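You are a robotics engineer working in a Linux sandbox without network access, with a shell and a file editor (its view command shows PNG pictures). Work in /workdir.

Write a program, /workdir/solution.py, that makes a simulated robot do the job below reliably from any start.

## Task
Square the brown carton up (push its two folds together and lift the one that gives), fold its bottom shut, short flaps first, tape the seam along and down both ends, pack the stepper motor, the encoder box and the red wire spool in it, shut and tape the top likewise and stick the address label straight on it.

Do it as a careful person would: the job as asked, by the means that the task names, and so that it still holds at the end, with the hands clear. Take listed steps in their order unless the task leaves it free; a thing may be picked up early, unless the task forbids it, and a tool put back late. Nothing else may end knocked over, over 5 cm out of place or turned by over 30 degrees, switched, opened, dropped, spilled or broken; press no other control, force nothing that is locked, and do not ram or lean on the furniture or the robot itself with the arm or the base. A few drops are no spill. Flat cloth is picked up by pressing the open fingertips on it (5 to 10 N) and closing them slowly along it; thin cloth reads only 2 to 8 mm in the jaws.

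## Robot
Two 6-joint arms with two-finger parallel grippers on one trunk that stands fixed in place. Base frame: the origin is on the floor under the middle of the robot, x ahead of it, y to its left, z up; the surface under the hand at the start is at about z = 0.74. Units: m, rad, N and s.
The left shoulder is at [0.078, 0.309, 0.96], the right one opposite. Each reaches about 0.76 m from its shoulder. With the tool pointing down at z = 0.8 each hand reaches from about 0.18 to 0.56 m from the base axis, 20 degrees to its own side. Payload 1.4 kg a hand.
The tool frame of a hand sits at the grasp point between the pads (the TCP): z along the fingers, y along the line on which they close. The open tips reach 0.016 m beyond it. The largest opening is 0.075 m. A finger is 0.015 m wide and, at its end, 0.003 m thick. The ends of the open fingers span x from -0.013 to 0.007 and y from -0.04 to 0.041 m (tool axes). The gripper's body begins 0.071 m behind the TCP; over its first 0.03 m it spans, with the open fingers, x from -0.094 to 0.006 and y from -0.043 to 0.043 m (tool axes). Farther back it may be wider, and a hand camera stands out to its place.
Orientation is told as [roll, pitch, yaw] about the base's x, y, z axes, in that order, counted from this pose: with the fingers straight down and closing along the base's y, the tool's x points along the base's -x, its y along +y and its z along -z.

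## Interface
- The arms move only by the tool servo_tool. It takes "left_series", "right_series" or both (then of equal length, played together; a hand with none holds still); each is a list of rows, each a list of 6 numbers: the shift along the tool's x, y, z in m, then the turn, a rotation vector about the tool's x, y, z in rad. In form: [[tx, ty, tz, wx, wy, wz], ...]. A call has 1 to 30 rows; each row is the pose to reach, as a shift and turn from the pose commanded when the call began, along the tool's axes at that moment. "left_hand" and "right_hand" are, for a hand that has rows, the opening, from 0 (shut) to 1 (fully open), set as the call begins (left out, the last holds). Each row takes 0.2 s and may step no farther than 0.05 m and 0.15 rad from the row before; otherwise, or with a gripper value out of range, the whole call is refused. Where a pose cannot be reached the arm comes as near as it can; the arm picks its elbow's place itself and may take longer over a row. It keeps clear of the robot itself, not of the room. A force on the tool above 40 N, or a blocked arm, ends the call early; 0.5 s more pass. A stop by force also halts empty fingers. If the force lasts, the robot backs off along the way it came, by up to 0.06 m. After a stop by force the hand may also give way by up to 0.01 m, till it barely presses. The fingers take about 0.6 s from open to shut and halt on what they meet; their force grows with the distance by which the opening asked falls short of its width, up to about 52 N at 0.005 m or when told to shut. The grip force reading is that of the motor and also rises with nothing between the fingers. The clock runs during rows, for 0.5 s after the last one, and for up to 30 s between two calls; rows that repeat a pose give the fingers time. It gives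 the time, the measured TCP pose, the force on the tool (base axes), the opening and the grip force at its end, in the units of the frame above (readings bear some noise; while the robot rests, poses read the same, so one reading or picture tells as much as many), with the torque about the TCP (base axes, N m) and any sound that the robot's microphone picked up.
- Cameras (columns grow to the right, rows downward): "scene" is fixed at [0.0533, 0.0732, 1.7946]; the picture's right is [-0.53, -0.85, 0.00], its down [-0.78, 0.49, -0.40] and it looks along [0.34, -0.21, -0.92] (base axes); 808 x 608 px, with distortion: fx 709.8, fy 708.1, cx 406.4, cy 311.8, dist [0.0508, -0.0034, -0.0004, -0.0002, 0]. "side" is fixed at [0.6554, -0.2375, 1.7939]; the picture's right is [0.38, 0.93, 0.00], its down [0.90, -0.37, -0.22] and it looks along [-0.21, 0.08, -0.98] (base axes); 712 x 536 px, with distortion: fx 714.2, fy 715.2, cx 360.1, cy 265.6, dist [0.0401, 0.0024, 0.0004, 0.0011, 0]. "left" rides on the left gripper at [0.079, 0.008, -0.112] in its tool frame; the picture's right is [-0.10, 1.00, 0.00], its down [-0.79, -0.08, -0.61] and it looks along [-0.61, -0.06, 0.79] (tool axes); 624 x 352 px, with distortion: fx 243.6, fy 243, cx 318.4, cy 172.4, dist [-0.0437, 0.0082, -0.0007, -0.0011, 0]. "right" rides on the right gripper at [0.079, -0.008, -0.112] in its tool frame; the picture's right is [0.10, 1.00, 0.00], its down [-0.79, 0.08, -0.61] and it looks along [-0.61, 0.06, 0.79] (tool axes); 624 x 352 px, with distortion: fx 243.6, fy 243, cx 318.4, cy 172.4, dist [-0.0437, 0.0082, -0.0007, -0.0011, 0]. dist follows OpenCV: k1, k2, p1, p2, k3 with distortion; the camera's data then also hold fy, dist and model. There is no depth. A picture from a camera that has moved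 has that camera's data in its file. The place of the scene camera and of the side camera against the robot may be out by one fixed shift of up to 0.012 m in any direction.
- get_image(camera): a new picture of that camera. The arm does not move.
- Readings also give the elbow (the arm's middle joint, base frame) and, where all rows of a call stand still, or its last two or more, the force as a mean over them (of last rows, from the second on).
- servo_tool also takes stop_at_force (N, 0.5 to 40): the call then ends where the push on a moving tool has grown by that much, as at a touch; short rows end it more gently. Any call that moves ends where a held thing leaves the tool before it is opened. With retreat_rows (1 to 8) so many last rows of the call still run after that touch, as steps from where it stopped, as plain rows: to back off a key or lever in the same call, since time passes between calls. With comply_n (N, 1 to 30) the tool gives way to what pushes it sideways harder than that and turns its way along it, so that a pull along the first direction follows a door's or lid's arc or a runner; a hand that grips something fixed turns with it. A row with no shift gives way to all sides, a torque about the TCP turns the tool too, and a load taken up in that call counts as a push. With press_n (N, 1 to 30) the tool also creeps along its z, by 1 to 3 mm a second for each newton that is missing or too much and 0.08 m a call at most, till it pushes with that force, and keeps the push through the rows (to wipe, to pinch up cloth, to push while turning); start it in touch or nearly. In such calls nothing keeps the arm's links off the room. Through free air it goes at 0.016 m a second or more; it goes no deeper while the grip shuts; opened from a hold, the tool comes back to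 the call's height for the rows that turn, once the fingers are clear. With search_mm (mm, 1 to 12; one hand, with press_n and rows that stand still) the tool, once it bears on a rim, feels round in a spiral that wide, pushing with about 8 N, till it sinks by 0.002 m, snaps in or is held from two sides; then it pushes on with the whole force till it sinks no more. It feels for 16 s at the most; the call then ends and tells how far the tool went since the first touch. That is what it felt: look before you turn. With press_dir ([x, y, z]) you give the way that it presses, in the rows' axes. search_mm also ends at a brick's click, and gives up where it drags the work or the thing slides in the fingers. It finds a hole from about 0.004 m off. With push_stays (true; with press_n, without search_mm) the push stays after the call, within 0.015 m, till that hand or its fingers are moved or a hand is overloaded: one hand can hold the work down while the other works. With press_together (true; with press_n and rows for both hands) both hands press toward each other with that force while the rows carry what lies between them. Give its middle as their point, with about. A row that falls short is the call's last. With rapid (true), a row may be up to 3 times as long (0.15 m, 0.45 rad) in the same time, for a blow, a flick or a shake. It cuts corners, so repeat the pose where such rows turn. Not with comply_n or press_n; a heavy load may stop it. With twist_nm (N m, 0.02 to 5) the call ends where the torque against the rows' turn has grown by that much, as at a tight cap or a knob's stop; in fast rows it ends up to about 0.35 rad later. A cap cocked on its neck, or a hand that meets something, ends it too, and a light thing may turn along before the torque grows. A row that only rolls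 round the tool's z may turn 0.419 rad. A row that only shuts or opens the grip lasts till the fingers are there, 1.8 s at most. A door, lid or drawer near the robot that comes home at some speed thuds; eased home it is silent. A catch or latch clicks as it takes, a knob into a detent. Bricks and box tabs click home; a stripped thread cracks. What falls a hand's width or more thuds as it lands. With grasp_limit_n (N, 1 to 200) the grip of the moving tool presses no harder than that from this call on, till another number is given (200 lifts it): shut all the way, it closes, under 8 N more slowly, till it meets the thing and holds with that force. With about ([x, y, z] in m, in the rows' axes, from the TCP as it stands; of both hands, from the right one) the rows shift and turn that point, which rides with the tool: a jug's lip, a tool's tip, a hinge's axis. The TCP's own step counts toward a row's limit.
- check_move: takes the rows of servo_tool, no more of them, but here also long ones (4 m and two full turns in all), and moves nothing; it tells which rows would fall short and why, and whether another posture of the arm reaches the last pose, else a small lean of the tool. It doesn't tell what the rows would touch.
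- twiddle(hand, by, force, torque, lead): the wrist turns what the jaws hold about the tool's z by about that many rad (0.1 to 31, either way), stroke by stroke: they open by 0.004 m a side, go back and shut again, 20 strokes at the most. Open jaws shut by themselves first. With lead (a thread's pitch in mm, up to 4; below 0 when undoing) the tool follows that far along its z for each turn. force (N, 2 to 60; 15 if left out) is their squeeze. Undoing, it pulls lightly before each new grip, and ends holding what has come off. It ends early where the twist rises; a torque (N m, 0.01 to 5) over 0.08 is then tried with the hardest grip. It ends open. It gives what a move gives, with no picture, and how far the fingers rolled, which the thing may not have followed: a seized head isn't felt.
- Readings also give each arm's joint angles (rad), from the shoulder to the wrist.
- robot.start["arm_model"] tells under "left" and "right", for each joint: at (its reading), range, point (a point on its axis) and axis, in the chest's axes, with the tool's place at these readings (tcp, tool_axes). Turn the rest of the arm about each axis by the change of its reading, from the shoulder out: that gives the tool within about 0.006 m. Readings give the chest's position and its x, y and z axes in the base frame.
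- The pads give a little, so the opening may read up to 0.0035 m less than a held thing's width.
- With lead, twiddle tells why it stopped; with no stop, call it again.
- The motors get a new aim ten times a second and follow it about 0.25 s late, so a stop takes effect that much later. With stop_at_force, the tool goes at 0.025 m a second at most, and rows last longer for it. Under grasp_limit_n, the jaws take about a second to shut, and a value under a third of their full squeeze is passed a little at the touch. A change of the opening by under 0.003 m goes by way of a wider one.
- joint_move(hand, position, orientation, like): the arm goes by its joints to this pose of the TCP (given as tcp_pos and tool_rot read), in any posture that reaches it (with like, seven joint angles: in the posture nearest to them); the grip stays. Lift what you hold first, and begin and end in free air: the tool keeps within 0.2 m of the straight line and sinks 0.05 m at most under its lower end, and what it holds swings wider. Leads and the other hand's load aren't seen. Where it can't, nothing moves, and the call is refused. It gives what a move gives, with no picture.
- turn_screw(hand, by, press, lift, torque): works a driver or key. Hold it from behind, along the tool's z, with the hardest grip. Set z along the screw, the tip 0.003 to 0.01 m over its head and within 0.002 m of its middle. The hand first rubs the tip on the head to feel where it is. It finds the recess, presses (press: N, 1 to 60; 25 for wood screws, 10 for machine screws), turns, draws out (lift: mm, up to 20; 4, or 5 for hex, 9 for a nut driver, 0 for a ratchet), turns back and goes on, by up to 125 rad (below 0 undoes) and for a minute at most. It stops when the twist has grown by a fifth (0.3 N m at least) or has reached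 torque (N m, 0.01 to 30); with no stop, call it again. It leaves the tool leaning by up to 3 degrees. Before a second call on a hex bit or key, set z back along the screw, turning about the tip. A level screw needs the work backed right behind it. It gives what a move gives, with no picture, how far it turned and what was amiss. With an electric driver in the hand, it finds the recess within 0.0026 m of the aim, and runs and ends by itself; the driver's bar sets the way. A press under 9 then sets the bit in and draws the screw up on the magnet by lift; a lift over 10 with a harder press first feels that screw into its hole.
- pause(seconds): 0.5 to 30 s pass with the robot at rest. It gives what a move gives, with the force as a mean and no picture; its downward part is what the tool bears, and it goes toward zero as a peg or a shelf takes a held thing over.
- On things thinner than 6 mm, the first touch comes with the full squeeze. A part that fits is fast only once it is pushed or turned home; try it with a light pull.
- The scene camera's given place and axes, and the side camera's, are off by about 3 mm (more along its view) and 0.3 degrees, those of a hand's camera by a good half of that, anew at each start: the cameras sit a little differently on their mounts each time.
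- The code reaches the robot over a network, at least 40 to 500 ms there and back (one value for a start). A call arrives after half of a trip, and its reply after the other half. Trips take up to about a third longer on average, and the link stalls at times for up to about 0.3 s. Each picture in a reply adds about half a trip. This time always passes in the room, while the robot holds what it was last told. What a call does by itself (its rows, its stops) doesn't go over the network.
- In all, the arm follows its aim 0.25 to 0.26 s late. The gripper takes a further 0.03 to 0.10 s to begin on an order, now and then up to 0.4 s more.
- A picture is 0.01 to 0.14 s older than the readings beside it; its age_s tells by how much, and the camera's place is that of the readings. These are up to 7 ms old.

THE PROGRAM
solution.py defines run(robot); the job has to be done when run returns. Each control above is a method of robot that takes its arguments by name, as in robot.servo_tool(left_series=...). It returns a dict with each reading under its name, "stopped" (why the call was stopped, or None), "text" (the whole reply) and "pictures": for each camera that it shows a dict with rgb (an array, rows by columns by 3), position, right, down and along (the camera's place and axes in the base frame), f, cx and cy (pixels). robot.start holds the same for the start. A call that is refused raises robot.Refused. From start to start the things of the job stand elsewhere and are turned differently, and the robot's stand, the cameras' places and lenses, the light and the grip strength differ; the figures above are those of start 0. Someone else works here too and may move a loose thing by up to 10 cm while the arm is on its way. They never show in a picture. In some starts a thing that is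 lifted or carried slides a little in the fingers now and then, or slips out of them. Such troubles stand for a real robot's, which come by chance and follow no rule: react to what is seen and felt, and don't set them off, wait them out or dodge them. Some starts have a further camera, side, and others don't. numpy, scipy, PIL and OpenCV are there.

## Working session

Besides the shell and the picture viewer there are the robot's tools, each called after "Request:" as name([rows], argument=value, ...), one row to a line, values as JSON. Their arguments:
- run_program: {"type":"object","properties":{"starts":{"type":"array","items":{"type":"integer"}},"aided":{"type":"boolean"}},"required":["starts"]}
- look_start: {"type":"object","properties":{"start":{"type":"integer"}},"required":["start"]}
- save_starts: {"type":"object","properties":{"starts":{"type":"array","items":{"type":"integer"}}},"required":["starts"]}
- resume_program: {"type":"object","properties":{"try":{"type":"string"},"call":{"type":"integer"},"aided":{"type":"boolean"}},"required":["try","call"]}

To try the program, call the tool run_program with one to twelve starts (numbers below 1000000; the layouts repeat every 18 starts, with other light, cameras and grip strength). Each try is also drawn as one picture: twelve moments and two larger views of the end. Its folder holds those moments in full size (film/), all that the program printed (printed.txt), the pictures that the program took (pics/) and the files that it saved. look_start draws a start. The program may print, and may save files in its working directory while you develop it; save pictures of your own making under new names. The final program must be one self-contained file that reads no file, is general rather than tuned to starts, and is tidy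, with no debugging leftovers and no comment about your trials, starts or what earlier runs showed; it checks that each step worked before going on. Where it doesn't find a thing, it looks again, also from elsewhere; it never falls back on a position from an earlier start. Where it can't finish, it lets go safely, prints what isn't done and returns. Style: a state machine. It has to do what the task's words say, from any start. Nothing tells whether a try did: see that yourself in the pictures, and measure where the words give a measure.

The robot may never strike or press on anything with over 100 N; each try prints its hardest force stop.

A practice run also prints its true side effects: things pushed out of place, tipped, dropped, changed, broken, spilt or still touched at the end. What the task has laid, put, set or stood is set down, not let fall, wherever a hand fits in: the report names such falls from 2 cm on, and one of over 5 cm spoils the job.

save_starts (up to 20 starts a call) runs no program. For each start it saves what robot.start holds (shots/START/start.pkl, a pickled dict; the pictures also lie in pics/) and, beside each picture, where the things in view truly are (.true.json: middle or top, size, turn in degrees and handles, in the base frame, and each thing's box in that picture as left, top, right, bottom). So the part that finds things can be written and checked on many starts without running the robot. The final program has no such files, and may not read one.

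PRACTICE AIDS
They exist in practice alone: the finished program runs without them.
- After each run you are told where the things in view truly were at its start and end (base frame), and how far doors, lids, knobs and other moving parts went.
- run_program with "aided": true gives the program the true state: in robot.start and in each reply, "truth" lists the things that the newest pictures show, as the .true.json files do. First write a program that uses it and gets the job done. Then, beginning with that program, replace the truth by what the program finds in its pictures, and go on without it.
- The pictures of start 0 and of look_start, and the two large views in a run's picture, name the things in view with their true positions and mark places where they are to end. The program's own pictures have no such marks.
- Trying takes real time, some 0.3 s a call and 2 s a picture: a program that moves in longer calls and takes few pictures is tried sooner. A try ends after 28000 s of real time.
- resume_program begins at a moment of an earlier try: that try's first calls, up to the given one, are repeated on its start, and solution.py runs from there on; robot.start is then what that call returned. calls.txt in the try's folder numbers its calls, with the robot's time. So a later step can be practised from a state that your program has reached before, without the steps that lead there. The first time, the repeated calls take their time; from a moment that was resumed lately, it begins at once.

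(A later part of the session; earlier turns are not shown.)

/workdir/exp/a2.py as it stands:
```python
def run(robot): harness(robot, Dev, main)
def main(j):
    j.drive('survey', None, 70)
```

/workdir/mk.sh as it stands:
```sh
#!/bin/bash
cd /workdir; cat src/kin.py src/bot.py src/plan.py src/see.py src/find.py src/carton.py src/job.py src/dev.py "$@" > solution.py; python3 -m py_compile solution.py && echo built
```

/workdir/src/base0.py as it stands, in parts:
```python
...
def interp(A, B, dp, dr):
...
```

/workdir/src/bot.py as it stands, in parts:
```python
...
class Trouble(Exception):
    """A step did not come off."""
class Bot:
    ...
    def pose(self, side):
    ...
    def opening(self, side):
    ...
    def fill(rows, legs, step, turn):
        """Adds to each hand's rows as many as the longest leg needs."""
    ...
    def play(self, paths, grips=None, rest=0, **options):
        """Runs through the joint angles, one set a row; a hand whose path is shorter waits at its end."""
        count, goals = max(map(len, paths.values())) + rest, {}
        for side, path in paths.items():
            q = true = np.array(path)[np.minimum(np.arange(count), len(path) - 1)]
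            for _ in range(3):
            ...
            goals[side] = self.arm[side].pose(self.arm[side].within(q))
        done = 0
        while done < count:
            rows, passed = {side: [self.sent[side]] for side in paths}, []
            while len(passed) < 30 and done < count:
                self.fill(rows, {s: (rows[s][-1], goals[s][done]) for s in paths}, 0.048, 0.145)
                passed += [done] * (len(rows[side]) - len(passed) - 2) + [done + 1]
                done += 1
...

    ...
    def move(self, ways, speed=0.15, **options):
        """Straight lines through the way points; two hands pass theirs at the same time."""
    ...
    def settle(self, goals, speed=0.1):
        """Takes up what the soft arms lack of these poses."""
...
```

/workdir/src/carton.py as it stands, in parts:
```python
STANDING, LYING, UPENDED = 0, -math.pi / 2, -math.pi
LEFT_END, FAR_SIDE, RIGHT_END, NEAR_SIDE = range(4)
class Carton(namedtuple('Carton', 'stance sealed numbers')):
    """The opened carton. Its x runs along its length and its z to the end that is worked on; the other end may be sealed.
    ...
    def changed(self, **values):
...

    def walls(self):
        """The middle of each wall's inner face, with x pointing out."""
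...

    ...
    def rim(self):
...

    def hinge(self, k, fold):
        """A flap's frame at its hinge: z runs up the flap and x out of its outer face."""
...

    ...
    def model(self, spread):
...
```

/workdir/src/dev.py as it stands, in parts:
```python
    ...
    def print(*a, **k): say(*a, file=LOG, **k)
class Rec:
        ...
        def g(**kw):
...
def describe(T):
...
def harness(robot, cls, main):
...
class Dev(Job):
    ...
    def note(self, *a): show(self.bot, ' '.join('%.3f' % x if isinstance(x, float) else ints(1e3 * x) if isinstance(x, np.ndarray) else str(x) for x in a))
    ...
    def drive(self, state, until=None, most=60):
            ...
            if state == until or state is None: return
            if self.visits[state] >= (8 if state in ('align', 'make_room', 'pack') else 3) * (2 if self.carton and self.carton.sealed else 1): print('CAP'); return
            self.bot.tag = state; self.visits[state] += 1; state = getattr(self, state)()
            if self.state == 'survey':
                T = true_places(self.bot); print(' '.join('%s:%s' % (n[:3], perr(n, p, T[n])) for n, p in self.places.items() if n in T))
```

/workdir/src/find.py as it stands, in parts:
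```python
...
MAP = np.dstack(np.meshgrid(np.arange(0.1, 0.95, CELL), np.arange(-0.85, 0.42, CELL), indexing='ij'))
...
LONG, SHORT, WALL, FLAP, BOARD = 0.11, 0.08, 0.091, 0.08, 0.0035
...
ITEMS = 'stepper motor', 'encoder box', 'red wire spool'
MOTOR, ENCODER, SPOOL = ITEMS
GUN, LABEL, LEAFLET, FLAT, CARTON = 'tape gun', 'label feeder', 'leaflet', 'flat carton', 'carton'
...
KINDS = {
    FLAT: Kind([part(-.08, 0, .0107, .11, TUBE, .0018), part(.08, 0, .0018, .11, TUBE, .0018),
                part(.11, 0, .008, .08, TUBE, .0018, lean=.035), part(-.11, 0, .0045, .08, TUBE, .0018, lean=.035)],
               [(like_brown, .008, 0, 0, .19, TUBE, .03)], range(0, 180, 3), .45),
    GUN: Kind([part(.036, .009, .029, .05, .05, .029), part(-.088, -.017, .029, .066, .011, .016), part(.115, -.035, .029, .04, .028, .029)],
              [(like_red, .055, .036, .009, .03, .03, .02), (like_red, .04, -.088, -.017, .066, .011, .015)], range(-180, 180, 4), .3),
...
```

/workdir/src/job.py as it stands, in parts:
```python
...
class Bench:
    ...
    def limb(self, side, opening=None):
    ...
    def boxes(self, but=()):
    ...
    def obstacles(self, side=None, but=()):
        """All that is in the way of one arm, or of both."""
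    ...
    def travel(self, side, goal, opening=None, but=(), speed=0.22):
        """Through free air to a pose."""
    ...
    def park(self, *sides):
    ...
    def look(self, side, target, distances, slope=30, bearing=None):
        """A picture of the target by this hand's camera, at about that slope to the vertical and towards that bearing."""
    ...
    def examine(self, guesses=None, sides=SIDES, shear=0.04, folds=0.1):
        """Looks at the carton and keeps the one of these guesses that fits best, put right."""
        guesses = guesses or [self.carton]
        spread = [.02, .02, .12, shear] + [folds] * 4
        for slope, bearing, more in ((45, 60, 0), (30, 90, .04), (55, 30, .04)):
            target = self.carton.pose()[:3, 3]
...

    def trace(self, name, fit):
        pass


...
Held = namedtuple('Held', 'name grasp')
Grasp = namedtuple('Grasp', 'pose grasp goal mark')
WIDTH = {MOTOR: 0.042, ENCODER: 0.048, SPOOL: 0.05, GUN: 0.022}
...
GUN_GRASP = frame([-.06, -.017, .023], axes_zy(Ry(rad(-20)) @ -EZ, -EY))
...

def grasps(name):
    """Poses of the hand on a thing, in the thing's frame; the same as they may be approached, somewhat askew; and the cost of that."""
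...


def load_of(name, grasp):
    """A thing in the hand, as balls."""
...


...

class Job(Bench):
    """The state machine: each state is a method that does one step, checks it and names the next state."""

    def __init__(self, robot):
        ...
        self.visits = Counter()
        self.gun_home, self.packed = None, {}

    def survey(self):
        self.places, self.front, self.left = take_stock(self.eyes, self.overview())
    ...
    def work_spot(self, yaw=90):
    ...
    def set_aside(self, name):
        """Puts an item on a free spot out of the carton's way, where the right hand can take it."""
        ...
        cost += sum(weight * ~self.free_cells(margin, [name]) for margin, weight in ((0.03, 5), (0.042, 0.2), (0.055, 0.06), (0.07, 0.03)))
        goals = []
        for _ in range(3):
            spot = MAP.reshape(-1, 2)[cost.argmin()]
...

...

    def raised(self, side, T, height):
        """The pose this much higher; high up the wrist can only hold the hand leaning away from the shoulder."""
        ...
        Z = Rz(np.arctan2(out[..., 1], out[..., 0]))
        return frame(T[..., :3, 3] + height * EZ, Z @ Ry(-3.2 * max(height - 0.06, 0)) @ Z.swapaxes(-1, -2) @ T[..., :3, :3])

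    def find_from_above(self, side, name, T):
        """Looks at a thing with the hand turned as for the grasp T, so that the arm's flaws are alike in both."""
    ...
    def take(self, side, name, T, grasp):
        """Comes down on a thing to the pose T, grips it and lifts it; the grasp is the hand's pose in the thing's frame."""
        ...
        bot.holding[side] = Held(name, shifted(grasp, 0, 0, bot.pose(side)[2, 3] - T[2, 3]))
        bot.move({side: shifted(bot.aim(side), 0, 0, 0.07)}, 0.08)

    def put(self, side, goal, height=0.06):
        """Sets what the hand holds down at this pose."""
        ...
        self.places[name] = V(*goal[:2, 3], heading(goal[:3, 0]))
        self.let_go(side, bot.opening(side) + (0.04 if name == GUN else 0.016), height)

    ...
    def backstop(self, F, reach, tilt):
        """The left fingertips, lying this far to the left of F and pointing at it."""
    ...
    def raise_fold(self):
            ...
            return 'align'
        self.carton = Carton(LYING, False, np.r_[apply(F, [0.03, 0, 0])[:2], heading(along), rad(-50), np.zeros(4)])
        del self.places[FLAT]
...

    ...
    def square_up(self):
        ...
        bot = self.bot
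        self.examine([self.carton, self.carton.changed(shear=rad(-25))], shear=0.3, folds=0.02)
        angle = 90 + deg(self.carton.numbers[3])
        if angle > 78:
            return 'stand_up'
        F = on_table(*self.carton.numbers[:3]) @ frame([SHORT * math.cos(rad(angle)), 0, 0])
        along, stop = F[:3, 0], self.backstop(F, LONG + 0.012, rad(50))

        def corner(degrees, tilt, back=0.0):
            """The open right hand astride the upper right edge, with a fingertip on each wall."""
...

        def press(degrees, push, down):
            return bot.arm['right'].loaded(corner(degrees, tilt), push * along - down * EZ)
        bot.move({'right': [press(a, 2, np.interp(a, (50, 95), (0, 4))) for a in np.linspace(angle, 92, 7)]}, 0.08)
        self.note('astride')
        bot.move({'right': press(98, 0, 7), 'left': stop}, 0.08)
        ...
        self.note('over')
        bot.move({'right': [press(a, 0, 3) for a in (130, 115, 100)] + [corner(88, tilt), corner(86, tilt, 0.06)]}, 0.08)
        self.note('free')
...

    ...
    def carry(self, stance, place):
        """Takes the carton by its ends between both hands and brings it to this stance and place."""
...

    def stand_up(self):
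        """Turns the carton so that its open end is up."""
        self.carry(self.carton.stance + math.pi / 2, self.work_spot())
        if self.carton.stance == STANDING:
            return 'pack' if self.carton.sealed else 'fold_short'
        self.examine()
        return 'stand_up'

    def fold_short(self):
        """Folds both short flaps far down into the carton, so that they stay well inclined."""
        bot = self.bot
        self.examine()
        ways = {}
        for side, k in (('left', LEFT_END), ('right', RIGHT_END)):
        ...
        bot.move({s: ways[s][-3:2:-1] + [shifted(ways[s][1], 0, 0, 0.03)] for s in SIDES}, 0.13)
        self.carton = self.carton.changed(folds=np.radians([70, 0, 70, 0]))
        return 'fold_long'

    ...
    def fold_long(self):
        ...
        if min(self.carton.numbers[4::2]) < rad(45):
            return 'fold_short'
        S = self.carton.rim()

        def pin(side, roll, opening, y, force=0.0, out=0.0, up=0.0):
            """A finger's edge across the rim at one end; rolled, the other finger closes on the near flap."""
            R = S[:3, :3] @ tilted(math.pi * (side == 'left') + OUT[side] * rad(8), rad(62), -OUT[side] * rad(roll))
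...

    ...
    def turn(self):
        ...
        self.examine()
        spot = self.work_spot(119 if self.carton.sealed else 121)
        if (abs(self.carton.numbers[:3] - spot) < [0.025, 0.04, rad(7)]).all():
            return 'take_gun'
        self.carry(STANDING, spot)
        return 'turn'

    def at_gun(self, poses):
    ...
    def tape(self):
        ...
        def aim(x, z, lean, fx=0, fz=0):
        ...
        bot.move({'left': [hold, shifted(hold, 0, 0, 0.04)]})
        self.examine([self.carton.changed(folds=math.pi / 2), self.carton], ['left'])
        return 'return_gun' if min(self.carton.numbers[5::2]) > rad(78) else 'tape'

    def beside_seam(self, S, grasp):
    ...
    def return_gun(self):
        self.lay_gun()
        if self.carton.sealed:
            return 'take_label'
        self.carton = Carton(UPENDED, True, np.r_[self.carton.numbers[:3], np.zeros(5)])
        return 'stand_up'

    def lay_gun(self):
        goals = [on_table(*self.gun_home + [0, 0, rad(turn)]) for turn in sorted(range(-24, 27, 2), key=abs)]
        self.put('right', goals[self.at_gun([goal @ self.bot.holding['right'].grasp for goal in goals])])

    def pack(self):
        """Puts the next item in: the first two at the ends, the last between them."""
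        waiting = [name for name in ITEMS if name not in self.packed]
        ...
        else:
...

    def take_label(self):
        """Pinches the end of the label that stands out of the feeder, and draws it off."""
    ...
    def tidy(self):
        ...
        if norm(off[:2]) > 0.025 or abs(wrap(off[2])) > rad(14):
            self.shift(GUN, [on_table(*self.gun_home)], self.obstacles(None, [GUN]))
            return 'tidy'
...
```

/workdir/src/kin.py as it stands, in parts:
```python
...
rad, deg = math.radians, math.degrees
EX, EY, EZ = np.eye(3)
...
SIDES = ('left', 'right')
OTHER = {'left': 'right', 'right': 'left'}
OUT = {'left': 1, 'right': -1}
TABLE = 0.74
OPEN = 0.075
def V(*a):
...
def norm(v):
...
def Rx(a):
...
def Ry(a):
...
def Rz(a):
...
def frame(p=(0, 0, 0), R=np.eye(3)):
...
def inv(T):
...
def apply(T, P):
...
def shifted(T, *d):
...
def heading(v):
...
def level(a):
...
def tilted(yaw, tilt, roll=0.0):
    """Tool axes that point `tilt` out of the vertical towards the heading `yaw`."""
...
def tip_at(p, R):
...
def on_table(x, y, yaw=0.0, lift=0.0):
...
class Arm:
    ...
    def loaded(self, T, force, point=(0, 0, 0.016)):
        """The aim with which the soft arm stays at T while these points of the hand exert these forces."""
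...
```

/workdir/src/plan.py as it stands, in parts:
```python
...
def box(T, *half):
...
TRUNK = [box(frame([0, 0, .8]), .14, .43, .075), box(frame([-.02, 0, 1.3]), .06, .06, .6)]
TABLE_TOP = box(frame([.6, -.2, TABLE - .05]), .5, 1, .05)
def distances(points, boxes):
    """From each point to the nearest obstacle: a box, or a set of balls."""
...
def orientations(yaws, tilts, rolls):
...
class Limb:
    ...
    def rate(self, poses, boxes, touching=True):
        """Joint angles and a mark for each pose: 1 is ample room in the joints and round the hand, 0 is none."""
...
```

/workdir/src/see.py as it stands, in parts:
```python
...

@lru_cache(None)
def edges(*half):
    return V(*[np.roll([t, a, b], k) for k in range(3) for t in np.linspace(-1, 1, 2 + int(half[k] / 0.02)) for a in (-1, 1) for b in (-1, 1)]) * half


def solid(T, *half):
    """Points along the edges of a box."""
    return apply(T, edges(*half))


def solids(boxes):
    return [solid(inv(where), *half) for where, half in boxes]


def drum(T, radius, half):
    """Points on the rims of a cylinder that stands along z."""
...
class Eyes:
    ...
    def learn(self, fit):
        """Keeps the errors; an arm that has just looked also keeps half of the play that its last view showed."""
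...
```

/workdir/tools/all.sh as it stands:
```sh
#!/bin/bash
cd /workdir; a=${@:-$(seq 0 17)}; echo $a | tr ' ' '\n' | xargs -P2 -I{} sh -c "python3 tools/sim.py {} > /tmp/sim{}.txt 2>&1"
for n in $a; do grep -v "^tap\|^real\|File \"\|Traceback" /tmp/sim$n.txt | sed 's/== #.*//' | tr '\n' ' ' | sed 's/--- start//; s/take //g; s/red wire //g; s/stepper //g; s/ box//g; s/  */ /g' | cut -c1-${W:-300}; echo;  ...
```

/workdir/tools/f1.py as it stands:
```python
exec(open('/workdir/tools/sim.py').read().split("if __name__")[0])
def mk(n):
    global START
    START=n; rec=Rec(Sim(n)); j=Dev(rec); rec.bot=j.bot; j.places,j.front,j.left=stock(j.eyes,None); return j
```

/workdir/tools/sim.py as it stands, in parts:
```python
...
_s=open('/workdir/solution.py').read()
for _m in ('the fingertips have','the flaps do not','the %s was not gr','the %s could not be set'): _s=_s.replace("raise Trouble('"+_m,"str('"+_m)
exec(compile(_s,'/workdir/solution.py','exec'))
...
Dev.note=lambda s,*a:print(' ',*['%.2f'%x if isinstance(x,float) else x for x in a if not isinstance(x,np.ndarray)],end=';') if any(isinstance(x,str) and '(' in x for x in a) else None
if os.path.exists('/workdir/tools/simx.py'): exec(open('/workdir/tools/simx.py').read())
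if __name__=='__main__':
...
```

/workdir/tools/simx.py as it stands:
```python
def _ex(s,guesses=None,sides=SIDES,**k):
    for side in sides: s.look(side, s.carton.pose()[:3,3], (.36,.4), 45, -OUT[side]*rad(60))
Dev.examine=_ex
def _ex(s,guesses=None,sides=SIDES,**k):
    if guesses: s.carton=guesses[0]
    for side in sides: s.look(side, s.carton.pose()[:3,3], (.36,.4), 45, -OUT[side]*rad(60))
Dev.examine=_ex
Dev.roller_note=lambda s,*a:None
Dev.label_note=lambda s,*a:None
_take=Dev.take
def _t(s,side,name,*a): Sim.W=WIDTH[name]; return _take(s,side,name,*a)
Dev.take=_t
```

View /workdir/runs/038_start10/film.png

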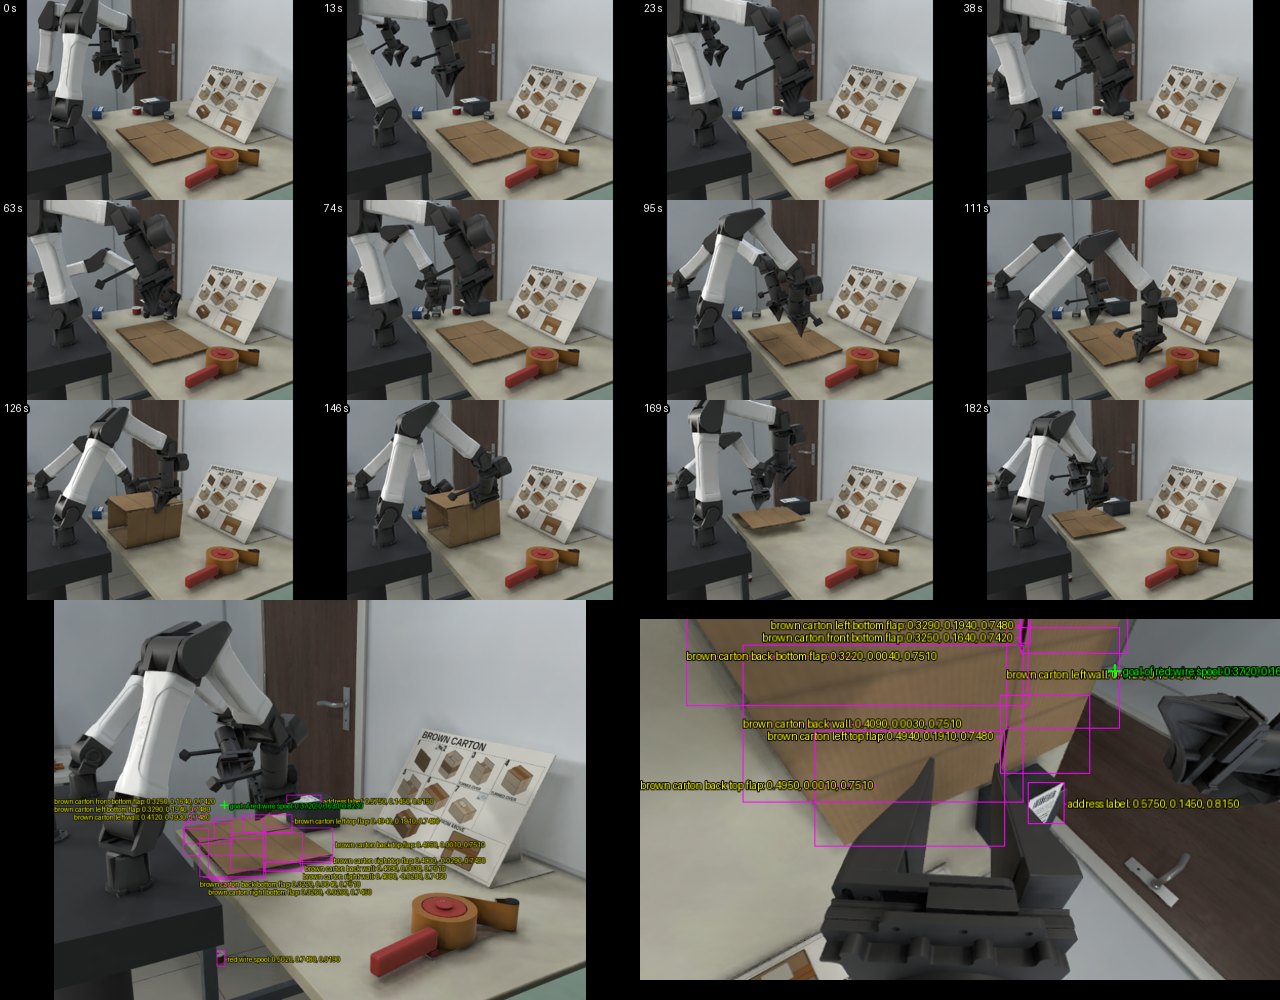

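```bash
cd /workdir && python3 - <<'E'
s=open('src/job.py').read()
def rep(a,b,n=1):
    global s
    assert s.count(a)>=1,a
    s=s.replace(a,b) if n==0 else s.replace(a,b,n)
a=s.index("        for slope, bearing, more in ((45, 60, 0)"); b=s.index("    def trace(self")
s=s[:a]+'''        for slope, bearing, more, enough in ((45, 60, 0, 0.7), (30, 90, .04, 0.66), (55, 30, .04, 0.58)):
            target = self.carton.pose()[:3, 3]
            views = [self.look(side, target, (.36 + more, .4 + more), slope, -OUT[side] * rad(bearing)) for side in sides]
            for shifts in ([(0, 0)], [(x, y) for x in (-.06, 0, .06) for y in (-.06, 0, .06)]):
                tried = [guess.changed(place=guess.numbers[:3] + [x, y, 0]) for guess in guesses for x, y in shifts]
                fit, guess = max(((self.eyes.fit(views, [g.model(spread)], (30, 20, 14, 10, 6, 4)), g) for g in tried), key=lambda pair: pair[0].share)
                if fit.share < enough:
                    fit = self.eyes.fit(views, [guess._replace(numbers=fit.numbers).model(spread)], (30, 20, 14, 10, 6, 4))
                self.trace(CARTON, fit)
                if fit.share >= enough:
                    self.eyes.learn(fit)
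                    self.carton = guess._replace(numbers=fit.numbers)
                    return
        raise Trouble('the carton is not to be made out')

'''+s[b:]
rep("np.r_[apply(F, [0.03, 0, 0])[:2], heading(along), rad(-50), np.zeros(4)])","np.r_[apply(F, [SHORT + 0.008, 0, 0])[:2], heading(along), np.zeros(5)]).leaning(rad(-64))")
rep("""        self.examine([self.carton, self.carton.changed(shear=rad(-25))], shear=0.3, folds=0.02)
        angle = 90 + deg(self.carton.numbers[3])
        if angle > 78:
            return 'stand_up'
        F = on_table(*self.carton.numbers[:3]) @ frame([SHORT * math.cos(rad(angle)), 0, 0])
        along, stop = F[:3, 0], self.backstop(F, LONG + 0.012, rad(50))
""","""        self.examine([self.carton.leaning(rad(shear)) for shear in (-82, -64, -42, -10)], shear=0.2, folds=0.02)
        angle = 90 + deg(self.carton.numbers[3])
        if angle > 72:
            return 'stand_up'
        F = on_table(*self.carton.leaning(0).numbers[:3])
        if angle < 13:
            self.places[FLAT], self.carton = self.carton.leaning(-math.pi / 2).numbers[:3], None
            return 'align'
        along, stop = F[:3, 0], self.backstop(F, LONG + 0.012, rad(54))
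""")
a=s.index("        bot.move({'right': [press(a, 2, np.interp(a, (50, 95)"); b=s.index("        bot.move({'right': [press(a, 0, 3) for a in (130")
s=s[:a]+'''
        def bear(angles, push=1):
            """Leads the edge through these angles; the hand must then still rest on it."""
            bot.move({'right': [press(a, push, np.interp(a, (50, 90, 105), (0, 6, 10))) for a in angles]}, 0.08, rest=1)
            self.note('bear', angles[-1], (bot.pose('right') - corner(angles[-1], tilt))[:3, 3])
            if bot.pose('right')[2, 3] < corner(angles[-1], tilt)[2, 3] - 0.007:
                raise Trouble('the carton has slipped from under the hand')
        bear(np.linspace(angle, 92, 7), 2)
        bot.move({'left': stop})
        bear((100, 108))
        bot.move({'left': [shifted(stop, 0.03 * along + 0.015 * EZ), shifted(stop, 0.08 * along + 0.08 * EZ)]}, 0.15)
        self.travel('left', shifted(stop, 0.14 * along + 0.17 * EZ))
        for angles in ((110,), (120,), (130, 140)):
            bear(angles)
'''+s[b:]
rep("            return bot.arm['right'].loaded(corner(degrees, tilt), push * along - down * EZ)\n\n","            return bot.arm['right'].loaded(corner(degrees, tilt), push * along - down * EZ)\n\n")
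rep("""        self.examine()
        ways = {}
        for side, k in (('left', LEFT_END), ('right', RIGHT_END)):
            def stroke(turn):
                bearing = heading(-self.carton.hinge(k, 0)[:3, 0]) + OUT[side] * rad(turn)
                return [tip_at(apply(self.carton.hinge(k, rad(a))""","""        self.examine()
        if self.bring(90):
            return 'fold_short'
        self.carton, ways = self.carton.changed(shear=-0.3 * self.carton.numbers[3]), {}
        for side, k in (('left', LEFT_END), ('right', RIGHT_END)):
            def stroke(turn):
                bearing = heading(-self.carton.hinge(k, 0)[:3, 0]) + OUT[side] * rad(turn)
                return [tip_at(apply(self.carton.hinge(k, rad(a))""")
rep("self.carton = self.carton.changed(folds=np.radians([70, 0, 70, 0]))","self.carton = self.carton.changed(shear=0, folds=np.radians([70, 0, 70, 0]))")
rep("""            return 'fold_short'
        S = self.carton.rim()
""","""            return 'fold_short'
        if self.bring(89):
            return 'fold_long'
        S = self.carton.rim()
""")
rep("""        spot = self.work_spot(119 if self.carton.sealed else 121)
        if (abs(self.carton.numbers[:3] - spot) < [0.025, 0.04, rad(7)]).all():
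            return 'take_gun'
        self.carry(STANDING, spot)
        return 'turn'
""","""        return 'turn' if self.bring(119 if self.carton.sealed else 121) else 'take_gun'
""")
rep("""    def stand_up(self):""","""    def bring(self, yaw):
        \"\"\"Slides the standing carton to the work spot, unless it is there; tells whether it had to.\"\"\"
        spot = self.work_spot(yaw)
        astray = (abs(self.carton.numbers[:3] - spot) > [0.025, 0.04, rad(7)]).any()
        if astray:
            self.carry(STANDING, spot)
        return astray

    def stand_up(self):""")
open('src/job.py','w').write(s)
s=open('src/carton.py').read()
rep("    def walls(self):","""    def leaning(self, shear):
        \"\"\"The lying carton at another shear, with its lower wall where it is.\"\"\"
        shift = SHORT * (math.sin(shear) - math.sin(self.numbers[3])) * level(self.numbers[2])
        return self.changed(place=self.numbers[:3] + shift, shear=shear)

    def walls(self):""")
open('src/carton.py','w').write(s)
s=open('src/bot.py').read()
rep("""        done = 0
        while done < count:
            rows, passed = {side: [self.sent[side]] for side in paths}, []
            while len(passed) < 30 and done < count:
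                self.fill(rows, {s: (rows[s][-1], goals[s][done]) for s in paths}, 0.048, 0.145)
""","""        done, before = 0, dict(self.sent)
        while done < count:
            # A stop drops the aims of both hands, so a hand that was only holding still gets its aim back.
            goals.update({s: [before[s]] * count for s in SIDES if s not in goals and self.sent[s] is not before[s]})
            rows, passed = {s: [self.sent[s]] for s in goals}, []
            while len(passed) < 30 and done < count:
                self.fill(rows, {s: (rows[s][-1], goals[s][done]) for s in goals}, 0.048, 0.145)
""")
open('src/bot.py','w').write(s)
s=open('tools/sim.py').read()
rep("('the fingertips have',","('the fingertips have','the carton has slipped',")
open('tools/sim.py','w').write(s)
s=open('tools/simx.py').read()
s=s.replace("    if guesses: s.carton=guesses[0]\n","    if guesses: s.carton=guesses[0] if len(guesses)<4 else s.carton\n")
open('tools/simx.py','w').write(s)
E
./mk.sh exp/a2.py; cat > tools/f3.py <<'E'
exec(open('/workdir/tools/f1.py').read())
j=mk(0); del j.places[FLAT]
for k in ITEMS: del j.places[k]
del j.places[LABEL]
yaws=np.arange(-180,180,15); tilts=np.arange(-40,57,8)
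for side,cx,cy,cyaw in (('right',.43,-.155,90),('right',.43,-.155,120),('right',.43,-.25,90),('right',.43,-.2,45),('right',.48,-.25,90),('left',.38,-.05,90)):
    j.carton=Carton(STANDING,True,np.r_[cx,cy,rad(cyaw),np.zeros(5)]); floor=j.carton.pose()@frame([0,0,BOARD-WALL/2]); boxes=j.obstacles()
    print(side,cx,cy,cyaw)
    for x in (.072,0,-.072):
        o=''
        for y in (.025,0,-.025):
            P=frame(apply(floor,[x,y,.03]),Rz(rad(cyaw))@orientations(yaws,tilts,(0,))); limb=j.limb(side,.062)
            a=limb.rate(P,boxes,False)[1]; b=limb.rate(j.raised(side,P,.196),[])[1]; c=limb.rate(P,[])[1]
            m=np.minimum(a,b); k=m.argmax(); o+='  y%d: yaw %d t %d m %.2f (j %.2f up %.2f)'%(y*1e3,yaws[k//len(tilts)],tilts[k%len(tilts)],m[k],c[k],b[k])
        print(' x',x,o)
E
python3 tools/f3.py
```

```text
built
right 0.43 -0.155 90
 x 0.072   y25: yaw 0 t 48 m 0.13 (j 1.00 up 1.00)  y0: yaw -15 t 56 m 0.32 (j 1.00 up 1.00)  y-25: yaw -15 t 56 m 0.32 (j 1.00 up 1.00)
 x 0   y25: yaw -15 t 0 m 0.29 (j 1.00 up 1.00)  y0: yaw 15 t 0 m 0.29 (j 1.00 up 1.00)  y-25: yaw -15 t 40 m 0.00 (j 1.00 up 1.00)
 x -0.072   y25: yaw 0 t 0 m 0.13 (j 1.00 up 1.00)  y0: yaw -165 t 48 m 0.11 (j 0.74 up 0.50)  y-25: yaw 30 t -32 m 0.40 (j 1.00 up 1.00)
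right 0.43 -0.155 120
 x 0.072   y25: yaw -180 t -32 m 0.13 (j 1.00 up 1.00)  y0: yaw 165 t -32 m 0.35 (j 1.00 up 1.00)  y-25: yaw 150 t -32 m 0.40 (j 0.62 up 0.57)
 x 0   y25: yaw -165 t 0 m 0.29 (j 1.00 up 1.00)  y0: yaw 15 t 0 m 0.29 (j 0.61 up 0.65)  y-25: yaw -90 t 32 m -0.00 (j 1.00 up 1.00)
 x -0.072   y25: yaw 0 t -32 m 0.13 (j 1.00 up 1.00)  y0: yaw 15 t -32 m 0.35 (j 0.50 up 0.44)  y-25: yaw -150 t 56 m 0.32 (j 1.00 up 1.00)
right 0.43 -0.25 90
 x 0.072   y25: yaw 0 t 48 m 0.13 (j 1.00 up 1.00)  y0: yaw 165 t -32 m 0.35 (j 0.60 up 0.56)  y-25: yaw -30 t 56 m 0.32 (j 1.00 up 1.00)
 x 0   y25: yaw -165 t 0 m 0.29 (j 1.00 up 1.00)  y0: yaw 15 t 0 m 0.29 (j 1.00 up 1.00)  y-25: yaw -90 t 32 m -0.00 (j 1.00 up 1.00)
 x -0.072   y25: yaw 0 t -32 m 0.13 (j 1.00 up 1.00)  y0: yaw 15 t -32 m 0.35 (j 1.00 up 1.00)  y-25: yaw 30 t -32 m 0.40 (j 0.58 up 0.54)
right 0.43 -0.2 45
 x 0.072   y25: yaw 15 t 56 m 0.32 (j 1.00 up 1.00)  y0: yaw 0 t 48 m 0.59 (j 1.00 up 1.00)  y-25: yaw 0 t 56 m 0.13 (j 1.00 up 1.00)
 x 0   y25: yaw -75 t 16 m 0.06 (j 1.00 up 1.00)  y0: yaw -90 t 32 m 0.28 (j 1.00 up 1.00)  y-25: yaw 60 t 16 m 0.03 (j 1.00 up 1.00)
 x -0.072   y25: yaw 0 t 0 m 0.13 (j 1.00 up 1.00)  y0: yaw 0 t 0 m 0.13 (j 1.00 up 1.00)  y-25: yaw 15 t 0 m 0.04 (j 1.00 up 1.00)
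right 0.48 -0.25 90
 x 0.072   y25: yaw -180 t -32 m 0.13 (j 1.00 up 1.00)  y0: yaw 165 t -32 m 0.35 (j 0.60 up 0.54)  y-25: yaw -30 t 56 m 0.32 (j 1.00 up 1.00)
 x 0   y25: yaw -165 t 0 m 0.29 (j 1.00 up 1.00)  y0: yaw 165 t 0 m 0.29 (j 0.70 up 0.73)  y-25: yaw -90 t 32 m -0.00 (j 1.00 up 1.00)
 x -0.072   y25: yaw 0 t -32 m 0.13 (j 1.00 up 1.00)  y0: yaw 15 t -32 m 0.35 (j 1.00 up 1.00)  y-25: yaw 30 t -32 m 0.39 (j 0.46 up 0.39)
left 0.38 -0.05 90
 x 0.072   y25: yaw -180 t 0 m 0.13 (j 1.00 up 1.00)  y0: yaw -180 t 0 m 0.13 (j 1.00 up 1.00)  y-25: yaw 165 t 0 m 0.04 (j 1.00 up 1.00)
 x 0   y25: yaw -105 t 16 m 0.06 (j 1.00 up 1.00)  y0: yaw -90 t 32 m 0.28 (j 1.00 up 1.00)  y-25: yaw 165 t 0 m 0.00 (j 1.00 up 1.00)
 x -0.072   y25: yaw 165 t 56 m 0.32 (j 1.00 up 1.00)  y0: yaw -180 t 48 m 0.59 (j 1.00 up 1.00)  y-25: yaw -165 t 56 m 0.32 (j 1.00 up 1.00)
```

```bash
cd /workdir && cat > tools/f3.py <<'E'
exec(open('/workdir/tools/f1.py').read())
j=mk(0); del j.places[FLAT]
for k in ITEMS: del j.places[k]
del j.places[LABEL]
yaws=np.arange(-180,180,10); tilts=np.arange(-40,57,4); R0=orientations(yaws,tilts,(0,))
for side,cx,cy,cyaw in (('right',.43,-.155,90),('right',.48,-.155,90),('right',.38,-.155,90),('right',.43,-.155,120),('right',.48,-.155,120),('right',.48,-.22,90),('right',.38,-.22,90)):
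    j.carton=Carton(STANDING,True,np.r_[cx,cy,rad(cyaw),np.zeros(5)]); floor=j.carton.pose()@frame([0,0,BOARD-WALL/2]); boxes=TRUNK+[TABLE_TOP]+j.carton.boxes()
    o='%s %.2f %.2f %d:'%(side,cx,cy,cyaw)
    for xs,zs in (((.072,.062,.052),(.03,)),((-.072,-.062,-.052),(.035,)),((-.015,0,.015),(.028,))):
        pts=[(x,y,z) for x in xs for y in (-.024,-.012,0,.012,.024) for z in zs]
        P=frame(apply(floor,pts)[:,None],(Rz(rad(cyaw))@R0)[None]); limb=j.limb(side,.062)
        a=limb.rate(P,boxes,False)[1]; b=limb.rate(j.raised(side,P,.196),[])[1]; m=np.minimum(a,b).reshape(len(pts),len(yaws),len(tilts))
        for sel in (tilts<0,tilts>=0):
            mm=m*sel; i,k,l=np.unravel_index(mm.argmax(),m.shape); o+=' [%d,%d y%d t%d %.2f]'%(pts[i][0]*1e3,pts[i][1]*1e3,yaws[k],tilts[l],mm.max())
    print(o)
E
time python3 tools/f3.py
```

```text
right 0.43 -0.15 90: [52,24 y-180 t-24 0.20] [62,-12 y-20 t52 0.71] [-72,-24 y30 t-32 0.41] [-62,-12 y-160 t52 0.55] [-15,-12 y30 t-4 0.30] [0,0 y20 t0 0.31]
right 0.48 -0.15 90: [72,24 y-180 t-36 0.20] [62,-12 y-20 t52 0.71] [-62,-24 y30 t-28 0.44] [-62,-12 y-160 t52 0.67] [-15,-12 y30 t-4 0.30] [0,0 y20 t0 0.31]
right 0.38 -0.15 90: [72,24 y-180 t-36 0.20] [62,-12 y-20 t52 0.71] [-72,-24 y30 t-32 0.23] [-62,-12 y-160 t48 0.48] [0,12 y-180 t-4 0.32] [0,0 y20 t0 0.31]
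right 0.43 -0.15 120: [52,-24 y150 t-24 0.50] [72,12 y-10 t52 0.60] [-72,0 y10 t-36 0.37] [-62,-12 y-160 t52 0.71] [15,-12 y150 t-4 0.30] [0,0 y160 t0 0.31]
right 0.48 -0.15 120: [52,-24 y150 t-24 0.50] [72,12 y-10 t52 0.60] [-72,0 y10 t-40 0.44] [-62,-12 y-160 t52 0.71] [15,-12 y150 t-4 0.30] [0,0 y160 t0 0.31]
right 0.48 -0.22 90: [72,0 y170 t-40 0.43] [62,-12 y-20 t52 0.71] [-52,-24 y30 t-24 0.50] [-72,12 y-170 t52 0.60] [-15,-12 y30 t-4 0.30] [0,0 y20 t0 0.31]
right 0.38 -0.22 90: [72,0 y170 t-40 0.44] [62,-12 y-20 t52 0.71] [-52,-24 y30 t-24 0.48] [-62,-12 y-160 t52 0.59] [-15,-12 y30 t-4 0.30] [0,0 y20 t0 0.31]
real	0m29.623s
user	0m27.566s
sys	0m2.296s
```

```bash
cd /workdir && python3 - <<'E'
s=open('src/job.py').read()
def rep(a,b,n=1):
    global s
    assert s.count(a)>=1,a
    s=s.replace(a,b) if n==0 else s.replace(a,b,n)
a=s.index("def grasps(name):"); b=s.index("def load_of(")
s=s[:a]+'''@lru_cache(None)
def grasps(name):
    """Poses of the hand on a thing, in the thing's frame; for each the ways to come at it, somewhat askew; and their costs."""
    yaws = {ENCODER: (0, 180), MOTOR: range(0, 360, 90), SPOOL: range(0, 360, 10), GUN: (0,)}[name]
    askew = [(0, 0)] if name in (SPOOL, GUN) else [(twist, lean) for twist in (0, -10, 10, -20, 20) for lean in (0, -12, 12)]
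    p = GUN_GRASP[:3, 3] if name == GUN else V(0, 0, 2 * KINDS[name].parts[0][1][2] - 0.01)
    found = [(frame(p, tilted(rad(yaw), rad(tilt))), [frame(p, Rz(rad(yaw + twist)) @ Rx(rad(lean)) @ tilted(0, rad(tilt))) for twist, lean in askew],
              [0.005 * abs(twist) + 0.012 * abs(lean) + 0.004 * max(tilt - 32, 0) + 0.001 * max(-tilt, 0) for twist, lean in askew])
             for yaw in yaws for tilt in (-36, -32, -28, -24, -16, -8, -4, 0, 4, 8, 16, 24, 32, 40, 48, 52)]
    return [np.array(column) for column in zip(*found)]


'''+s[b:]
a=s.index("        goals = []\n        for _ in range(3):"); b=s.index("    def raised(self")
s=s[:a]+'''        places = []
        for _ in range(4):
            spot = MAP.reshape(-1, 2)[cost.argmin()]
            if not places or cost.min() < 3:
                places += [V(*spot, rad(yaw)) for yaw in range(0, {MOTOR: 90, ENCODER: 180, SPOOL: 1}[name], 15)]
            cost += np.linalg.norm(MAP - spot, axis=-1) < 0.035
        slots = self.slots(name)
        endings = self.endings('right', name, slots)
        marks = V(*[self.choose_grasp('right', name, place, endings, 1).mark for place in places])
        self.note('stage ()', marks.max(), endings[1].max())
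        goals = np.array([on_table(*place) for place in places])
        self.shift(name, Goals(goals, np.minimum(marks + 0.7 - marks.max(), 0.7) * 2 - 0.7, self.obstacles(None, [name]), 0.06))

    def slots(self, name):
        """Where in the carton an item may go: the first two at the ends, the last between them."""
        upright = self.carton if self.carton and self.carton.sealed else Carton(STANDING, True, np.r_[self.work_spot(), np.zeros(5)])
        floor, half = upright.floor(), KINDS[name].parts[0][1]
        inside = upright.boxes() + [box(floor @ P @ T, *size) for item, P in self.packed.items() for T, size in KINDS[item].parts]
        xs = {MOTOR: (0.07,), ENCODER: (-0.058,), SPOOL: (0, 0.01, 0.02, -0.01)}[name]
        yaws = (0,) if name == SPOOL else range(-40, 41, 10)
        goals = np.array([floor @ frame([x, y, 0], Rz(rad(yaw))) for x in xs for y in (0, -0.012, 0.012, -0.024, 0.024) for yaw in yaws])
        girth = drum(frame([0, 0, 0.025]), half[0], 0) if name == SPOOL else solid(frame([0, 0, 0.025]), *half[:2], 0)
        marks = V(*[distances(apply(goal, girth), inside).min() / 0.012 for goal in goals])
        return Goals(goals, marks, self.obstacles(None, [name, CARTON, FLAT]) + inside, WALL + FLAP + 0.025)

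    def endings(self, side, name, goals):
        """For each grasp of the thing, the best of the goals and its mark."""
        limb, poses = self.limb(side, WIDTH[name] + 0.014), goals.poses[:, None] @ grasps(name)[0]
        marks = np.minimum(limb.rate(poses, goals.boxes, False)[1], limb.rate(self.raised(side, poses, goals.height), [])[1])
        marks = np.minimum(marks.reshape(len(poses), -1), np.minimum(goals.marks, 0.7)[:, None]) + 0.01 * goals.marks[:, None]
        return goals.poses[marks.argmax(0)], marks.max(0)

    def choose_grasp(self, side, name, place, endings, ways=None):
        """The grasp with which the hand has most room, both in taking the thing from this place and in putting it down."""
        held, approach, cost = grasps(name)
        poses, cost = on_table(*place) @ approach[:, :ways], cost[:, :ways]
        q, first = self.limb(side, OPEN).rate(poses, self.obstacles(None, [name, FLAT][:1 + bool(ways)]), False)
        mark = np.minimum(first.reshape(cost.shape), endings[1][:, None]) - cost + 0.05 * np.minimum(first, 0.7).reshape(cost.shape)
        far = ((q - self.bot.angles(side)) ** 2).sum(1).reshape(cost.shape)
        best = np.unravel_index((mark - 0.008 * far).argmax(), mark.shape)
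        return Grasp(poses[best], held[best[0]], endings[0][best[0]], mark[best])

    def shift(self, name, goals, least=-1.0):
        """Brings a thing to one of the goals with the hand that is better placed for that; tells if one had room enough."""
        endings = {side: self.endings(side, name, goals) for side in SIDES}
        plans = {side: self.choose_grasp(side, name, self.places[name], endings[side]) for side in SIDES}
        side = max(SIDES, key=lambda s: plans[s].mark + 0.02 * OUT[s])
        if plans[side].mark < least * endings['right'][1].max() - 0.06:
            return False
        self.park(OTHER[side])
        self.find_from_above(side, name, plans[side].pose)
        plan = self.choose_grasp(side, name, self.places[name], endings[side])
        self.note('take', side, name, describe(plan.pose), describe(plan.goal @ plan.grasp), plan.mark)
        if plan.mark < min(plans[side].mark, 0.2) - 0.1:
            raise Trouble('the %s is no longer where the hand can take it' % name)
        self.take(side, name, plan.pose, plan.grasp)
        self.put(side, plan.goal, goals.height)
        return True

'''+s[b:]
rep("Grasp = namedtuple(","Goals = namedtuple('Goals', 'poses marks boxes height')\nGrasp = namedtuple(")
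a=s.index('        """Puts the next item in: the first'); b=s.index("    def take_label(self")
s=s[:a]+'''        """Puts the next item in; one that lies badly for that is first set nearer."""
        waiting = [name for name in ITEMS if name not in self.packed]
        if not waiting:
            return 'fold_short'
        self.examine()
        if self.bring(90):
            return 'pack'
        name = waiting[0]
        if self.shift(name, self.slots(name), 0.7 - 0.35 * self.visits[name]):
            floor = self.carton.floor()
            self.packed[name] = inv(floor) @ on_table(*self.places.pop(name), floor[2, 3] - TABLE)
        else:
            self.visits[name] += 1
            self.set_aside(name)
        return 'pack'

'''+s[b:]
rep("self.shift(GUN, [on_table(*self.gun_home)], self.obstacles(None, [GUN]))","self.shift(GUN, Goals(on_table(*self.gun_home)[None], V(1), self.obstacles(None, [GUN]), 0.06))")
rep("bot.opening(side) + (0.04 if name == GUN else 0.016)","bot.opening(side) + (0.04 if name == GUN else 0.014)")
open('src/job.py','w').write(s)
s=open('src/carton.py').read()
rep("    def hinge(self","""    def floor(self):
        return self.pose() @ frame([0, 0, BOARD - WALL / 2])

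    def hinge(self""")
open('src/carton.py','w').write(s)
E
cat > exp/a3.py <<'E'
def run(robot): harness(robot, Dev, main)
def main(j):
    j.drive('survey', 'align', 70)
    del j.places[FLAT]; j.carton = Carton(STANDING, True, np.r_[j.work_spot(), np.zeros(5)])
    j.drive('pack', 'fold_short')
E
./mk.sh exp/a3.py; time W=900 tools/all.sh 0 1 8 12
```

```text
built
 0 stage () 0.33 0.31; left spool (-138 4 0) (70 4 0) 0.71; stage () 0.31 0.55; right encoder (151 24 0) (-15 24 0) 0.73; self.travel(side, poses[keep[np.argmin(6 * (1 - mark) ** 2 + 4 * amiss[keep] + far)]]) way = limb.route(bot.angles(side), bot.arm[side].within(q), self.obstacles(side, but)) raise Trouble('no free way for the arm') Trouble: no free way for the arm FAILED 
 1 stage () -0.02 0.34; left spool (0 0 117) (0 0 90) 0.74; stage () 0.19 0.45; left encoder (0 0 121) (0 0 105) 0.74; stage () 0.67 0.71; left motor (20 15 0) (-105 15 0) 0.74; right motor (75 48 0) (90 48 0) 0.67; left encoder (-115 48 0) (-110 48 0) 0.31; stage () 0.29 0.26; left spool (-30 7 0) (-30 7 0) 0.74; right spool (0 4 0) (90 4 0) 0.29; 
 8 stage () 0.61 0.71; left motor (75 4 0) (-75 4 0) 0.74; right motor (14 52 0) (80 52 0) 0.61; stage () 0.40 0.43; left encoder (0 0 6) (0 0 0) 0.31; right encoder (0 15 0) (60 15 0) 0.19; stage () 0.20 0.26; left spool (49 15 180) (-140 15 -180) 0.56; right spool (0 7 0) (90 7 0) 0.20; self.take(side, name, plan.pose, plan.grasp) self.travel(side, shifted(T, 0, 0, 0.055), OPEN) raise Trouble('a pose is out of reach') Trouble: a pose is out of reach FAILED 
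 12 stage () 0.23 0.30; left spool (-51 15 0) (-130 15 0) 0.74; stage () 0.50 0.71; right motor (-28 26 27) (75 24 0) -0.00; self.take(side, name, plan.pose, plan.grasp) self.travel(side, shifted(T, 0, 0, 0.055), OPEN) raise Trouble('a pose is out of reach') Trouble: a pose is out of reach FAILED 
real	0m53.554s
user	1m31.352s
sys	0m2.683s
```

```bash
cd /workdir && python3 - <<'E'
s=open('src/job.py').read()
def rep(a,b,n=1):
    global s
    assert s.count(a)>=1,a
    s=s.replace(a,b) if n==0 else s.replace(a,b,n)
rep("Ry(-3.2 * max(height - 0.06, 0))","Ry(-2.6 * max(height - 0.025, 0))")
rep("""        q, first = self.limb(side, OPEN).rate(poses, self.obstacles(None, [name, FLAT][:1 + bool(ways)]), False)
""","""        q, first = self.limb(side, OPEN).rate(poses, self.obstacles(None, [name, FLAT][:1 + bool(ways)]), False)
        first = np.minimum(first, self.limb(side).rate(self.raised(side, poses, 0.07), [])[1])
""")
rep("""        self.travel(side, shifted(T, 0, 0, 0.055), OPEN)
        bot.settle({side: shifted(T, 0, 0, 0.055)})
        bot.move({side: shifted(bot.aim(side), 0, 0, -0.055)}, 0.08)
""","""        way = [self.raised(side, T, z) for z in (0.06, 0.025, 0)]
        self.travel(side, way[0], OPEN)
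        lack = (way[0] - bot.pose(side))[:3, 3]
        bot.move({side: [shifted(pose, lack) for pose in way[:2]]}, 0.1)
        bot.settle({side: way[1]})
        bot.move({side: shifted(bot.aim(side), 0, 0, -0.025)}, 0.08)
""")
rep("""        bot.move({side: shifted(bot.aim(side), 0, 0, 0.07)}, 0.08)
""","""        bot.move({side: [self.raised(side, bot.aim(side), z) for z in (0.025, 0.07)]}, 0.08)
""")
rep("""        self.put(side, plan.goal, goals.height)
        return True
""","""        self.put(side, plan.goal, goals.height)
        if OUT[side] * self.bot.pose(side)[1, 3] < -0.03 and goals.height < WALL:
            self.park(side)
        return True
""")
rep("""        self.gun_home, self.packed = None, {}

""","""        self.gun_home, self.packed, self.doubts = None, {}, []

    def work(self, state='survey'):
        while state:
            state = self.step(state)

    def step(self, state):
        \"\"\"Runs one state and names the next; after trouble, that is the state from which to try again.\"\"\"
        self.visits[state] += 1
        if self.visits[state] > MOST_VISITS.get(state, 4):
            self.give_up(state)
            return None
        try:
            return getattr(self, state)()
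        except Trouble as why:
            print('%s: %s' % (state, why))
            self.recover()
            return AGAIN_FROM.get(state, state)

    def recover(self):
        \"\"\"Draws the hands back, sets down what they still hold, and notes where a lost thing must have fallen.\"\"\"
        bot = self.bot
        for _ in range(3):
            try:
                lost = {side: held for side, held in bot.holding.items() if held.name in WIDTH and bot.opening(side) < WIDTH[held.name] - 0.012}
                for side, (name, grasp) in lost.items():
                    T = bot.pose(side) @ inv(grasp)
                    self.places[name] = V(*T[:2, 3], heading(T[:3, 0]))
                    del bot.holding[side]
                bot.move({s: [T, self.raised(s, shifted(T, -0.02 * T[:3, 2]), 0.05)] for s in SIDES for T in [bot.pose(s)]}, 0.12)
                for side, (name, _) in list(bot.holding.items()):
                    if name == GUN:
                        self.lay_gun()
                    elif name in ITEMS:
                        self.put(side, on_table(*self.places[name]))
                self.park(*SIDES)
                return
            except Trouble as why:
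                print('drawing back: %s' % why)

    def give_up(self, state):
        self.recover()
        print('Not done: the job is left off at the step "%s".' % state.replace('_', ' '))

""")
rep("""class Job(Bench):""","""MOST_VISITS = {'make_room': 10, 'align': 12, 'raise_fold': 6, 'square_up': 8, 'stand_up': 7, 'fold_short': 8, 'fold_long': 8, 'pack': 18,
               'turn': 7, 'take_gun': 6}
AGAIN_FROM = {'raise_fold': 'align', 'fold_far': 'fold_long', 'tape': 'turn', 'return_gun': 'check_seam'}


class Job(Bench):""")
rep("""        self.examine([self.carton.changed(folds=math.pi / 2), self.carton], ['left'])
        return 'return_gun' if min(self.carton.numbers[5::2]) > rad(78) else 'tape'
""","""        return 'return_gun'
""")
rep("""        self.lay_gun()
        if self.carton.sealed:
""","""        self.lay_gun()
        return 'check_seam'

    def check_seam(self):
        self.examine([self.carton.changed(folds=math.pi / 2), self.carton])
        if min(self.carton.numbers[5::2]) < rad(78):
            return 'turn'
        self.carton = self.carton.changed(folds=math.pi / 2)
        if self.carton.sealed:
""")
rep("""        self.carry(self.carton.stance + math.pi / 2, self.work_spot())
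        if self.carton.stance == STANDING:
            return 'pack' if self.carton.sealed else 'fold_short'
        self.examine()
        return 'stand_up'
""","""        if self.doubts:
            self.examine([self.carton] + self.doubts)
            self.doubts = []
        if self.carton.stance == STANDING:
            return 'pack' if self.carton.sealed else 'fold_short'
        self.doubts = [self.carton, self.carton._replace(stance=self.carton.stance + math.pi / 2).changed(place=self.work_spot())]
        self.carry(self.doubts[1].stance, self.work_spot())
        return 'stand_up'
""")
rep("self.examine([self.carton] + self.doubts)","self.examine(self.doubts, shear=0.1)")
rep("""        guesses = guesses or [self.carton]
""","""        guesses = guesses or [self.carton]
""")
open('src/job.py','w').write(s)
s=open('src/dev.py').read()
a=s.index("            if self.visits[state] >="); b=s.index("            if self.state == 'survey':")
s=s[:a]+"            self.bot.tag = state; state = self.step(state)\n            if self.troubles > self.TROUBLES: print('TOO MUCH TROUBLE'); return\n"+s[b:]
rep("    P = {}\n","    P = {}; TROUBLES = 3; troubles = 0\n    def recover(self): self.troubles += 1; self.note('RECOVER'); Job.recover(self)\n")
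rep("if self.state == 'survey':","if self.state == 'survey' and self.places:")
open('src/dev.py','w').write(s)
s=open('tools/simx.py').read()
s=s.replace("guesses[0] if len(guesses)<4 else s.carton","guesses[0] if len(guesses)<4 and guesses is not s.doubts else s.carton")
open('tools/simx.py','w').write(s)
E
./mk.sh exp/a3.py; time W=900 tools/all.sh 0 1 8 12
```

```text
built
 0 stage () 0.33 0.31; left spool (-138 4 0) (70 4 0) 0.71; stage () 0.31 0.55; right encoder (152 7 -180) (-15 7 180) 0.73; stage () 0.61 0.71; left motor (-87 12 -71) (0 4 0) 0.60; right motor (0 52 0) (80 52 0) 0.61; right encoder (-15 48 0) (-70 48 0) 0.40; right spool (0 4 0) (90 4 0) 0.28; 
 1 stage () -0.02 0.34; left spool (0 0 117) (0 0 90) 0.74; stage () 0.19 0.44; left encoder (0 0 121) (0 0 105) 0.74; stage () 0.67 0.71; left motor (20 15 0) (-120 15 0) 0.74; right motor (59 48 0) (90 48 0) 0.67; left encoder (-105 52 0) (-110 52 0) 0.27; stage () 0.29 0.26; left spool (-30 7 0) (-30 7 0) 0.74; right spool (0 4 0) (90 4 0) 0.29; 
 8 stage () 0.61 0.71; left motor (75 4 0) (-75 4 0) 0.74; right motor (14 52 0) (80 52 0) 0.61; stage () 0.40 0.43; left encoder (0 0 6) (0 0 0) 0.31; right encoder (0 15 0) (60 15 0) 0.19; stage () 0.20 0.26; left spool (50 27 -180) (-140 27 180) 0.66; right spool (0 7 0) (90 7 0) 0.20; 
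 12 stage () 0.23 0.30; left spool (-51 15 0) (-130 15 0) 0.74; stage () 0.50 0.71; right motor (-28 26 27) (75 24 0) -0.00; right motor (75 48 0) (90 48 0) 0.50; right encoder (5 15 0) (119 15 0) 0.08; right spool (0 4 0) (90 4 0) 0.29; 
real	1m19.534s
user	2m18.533s
sys	0m4.163s
```

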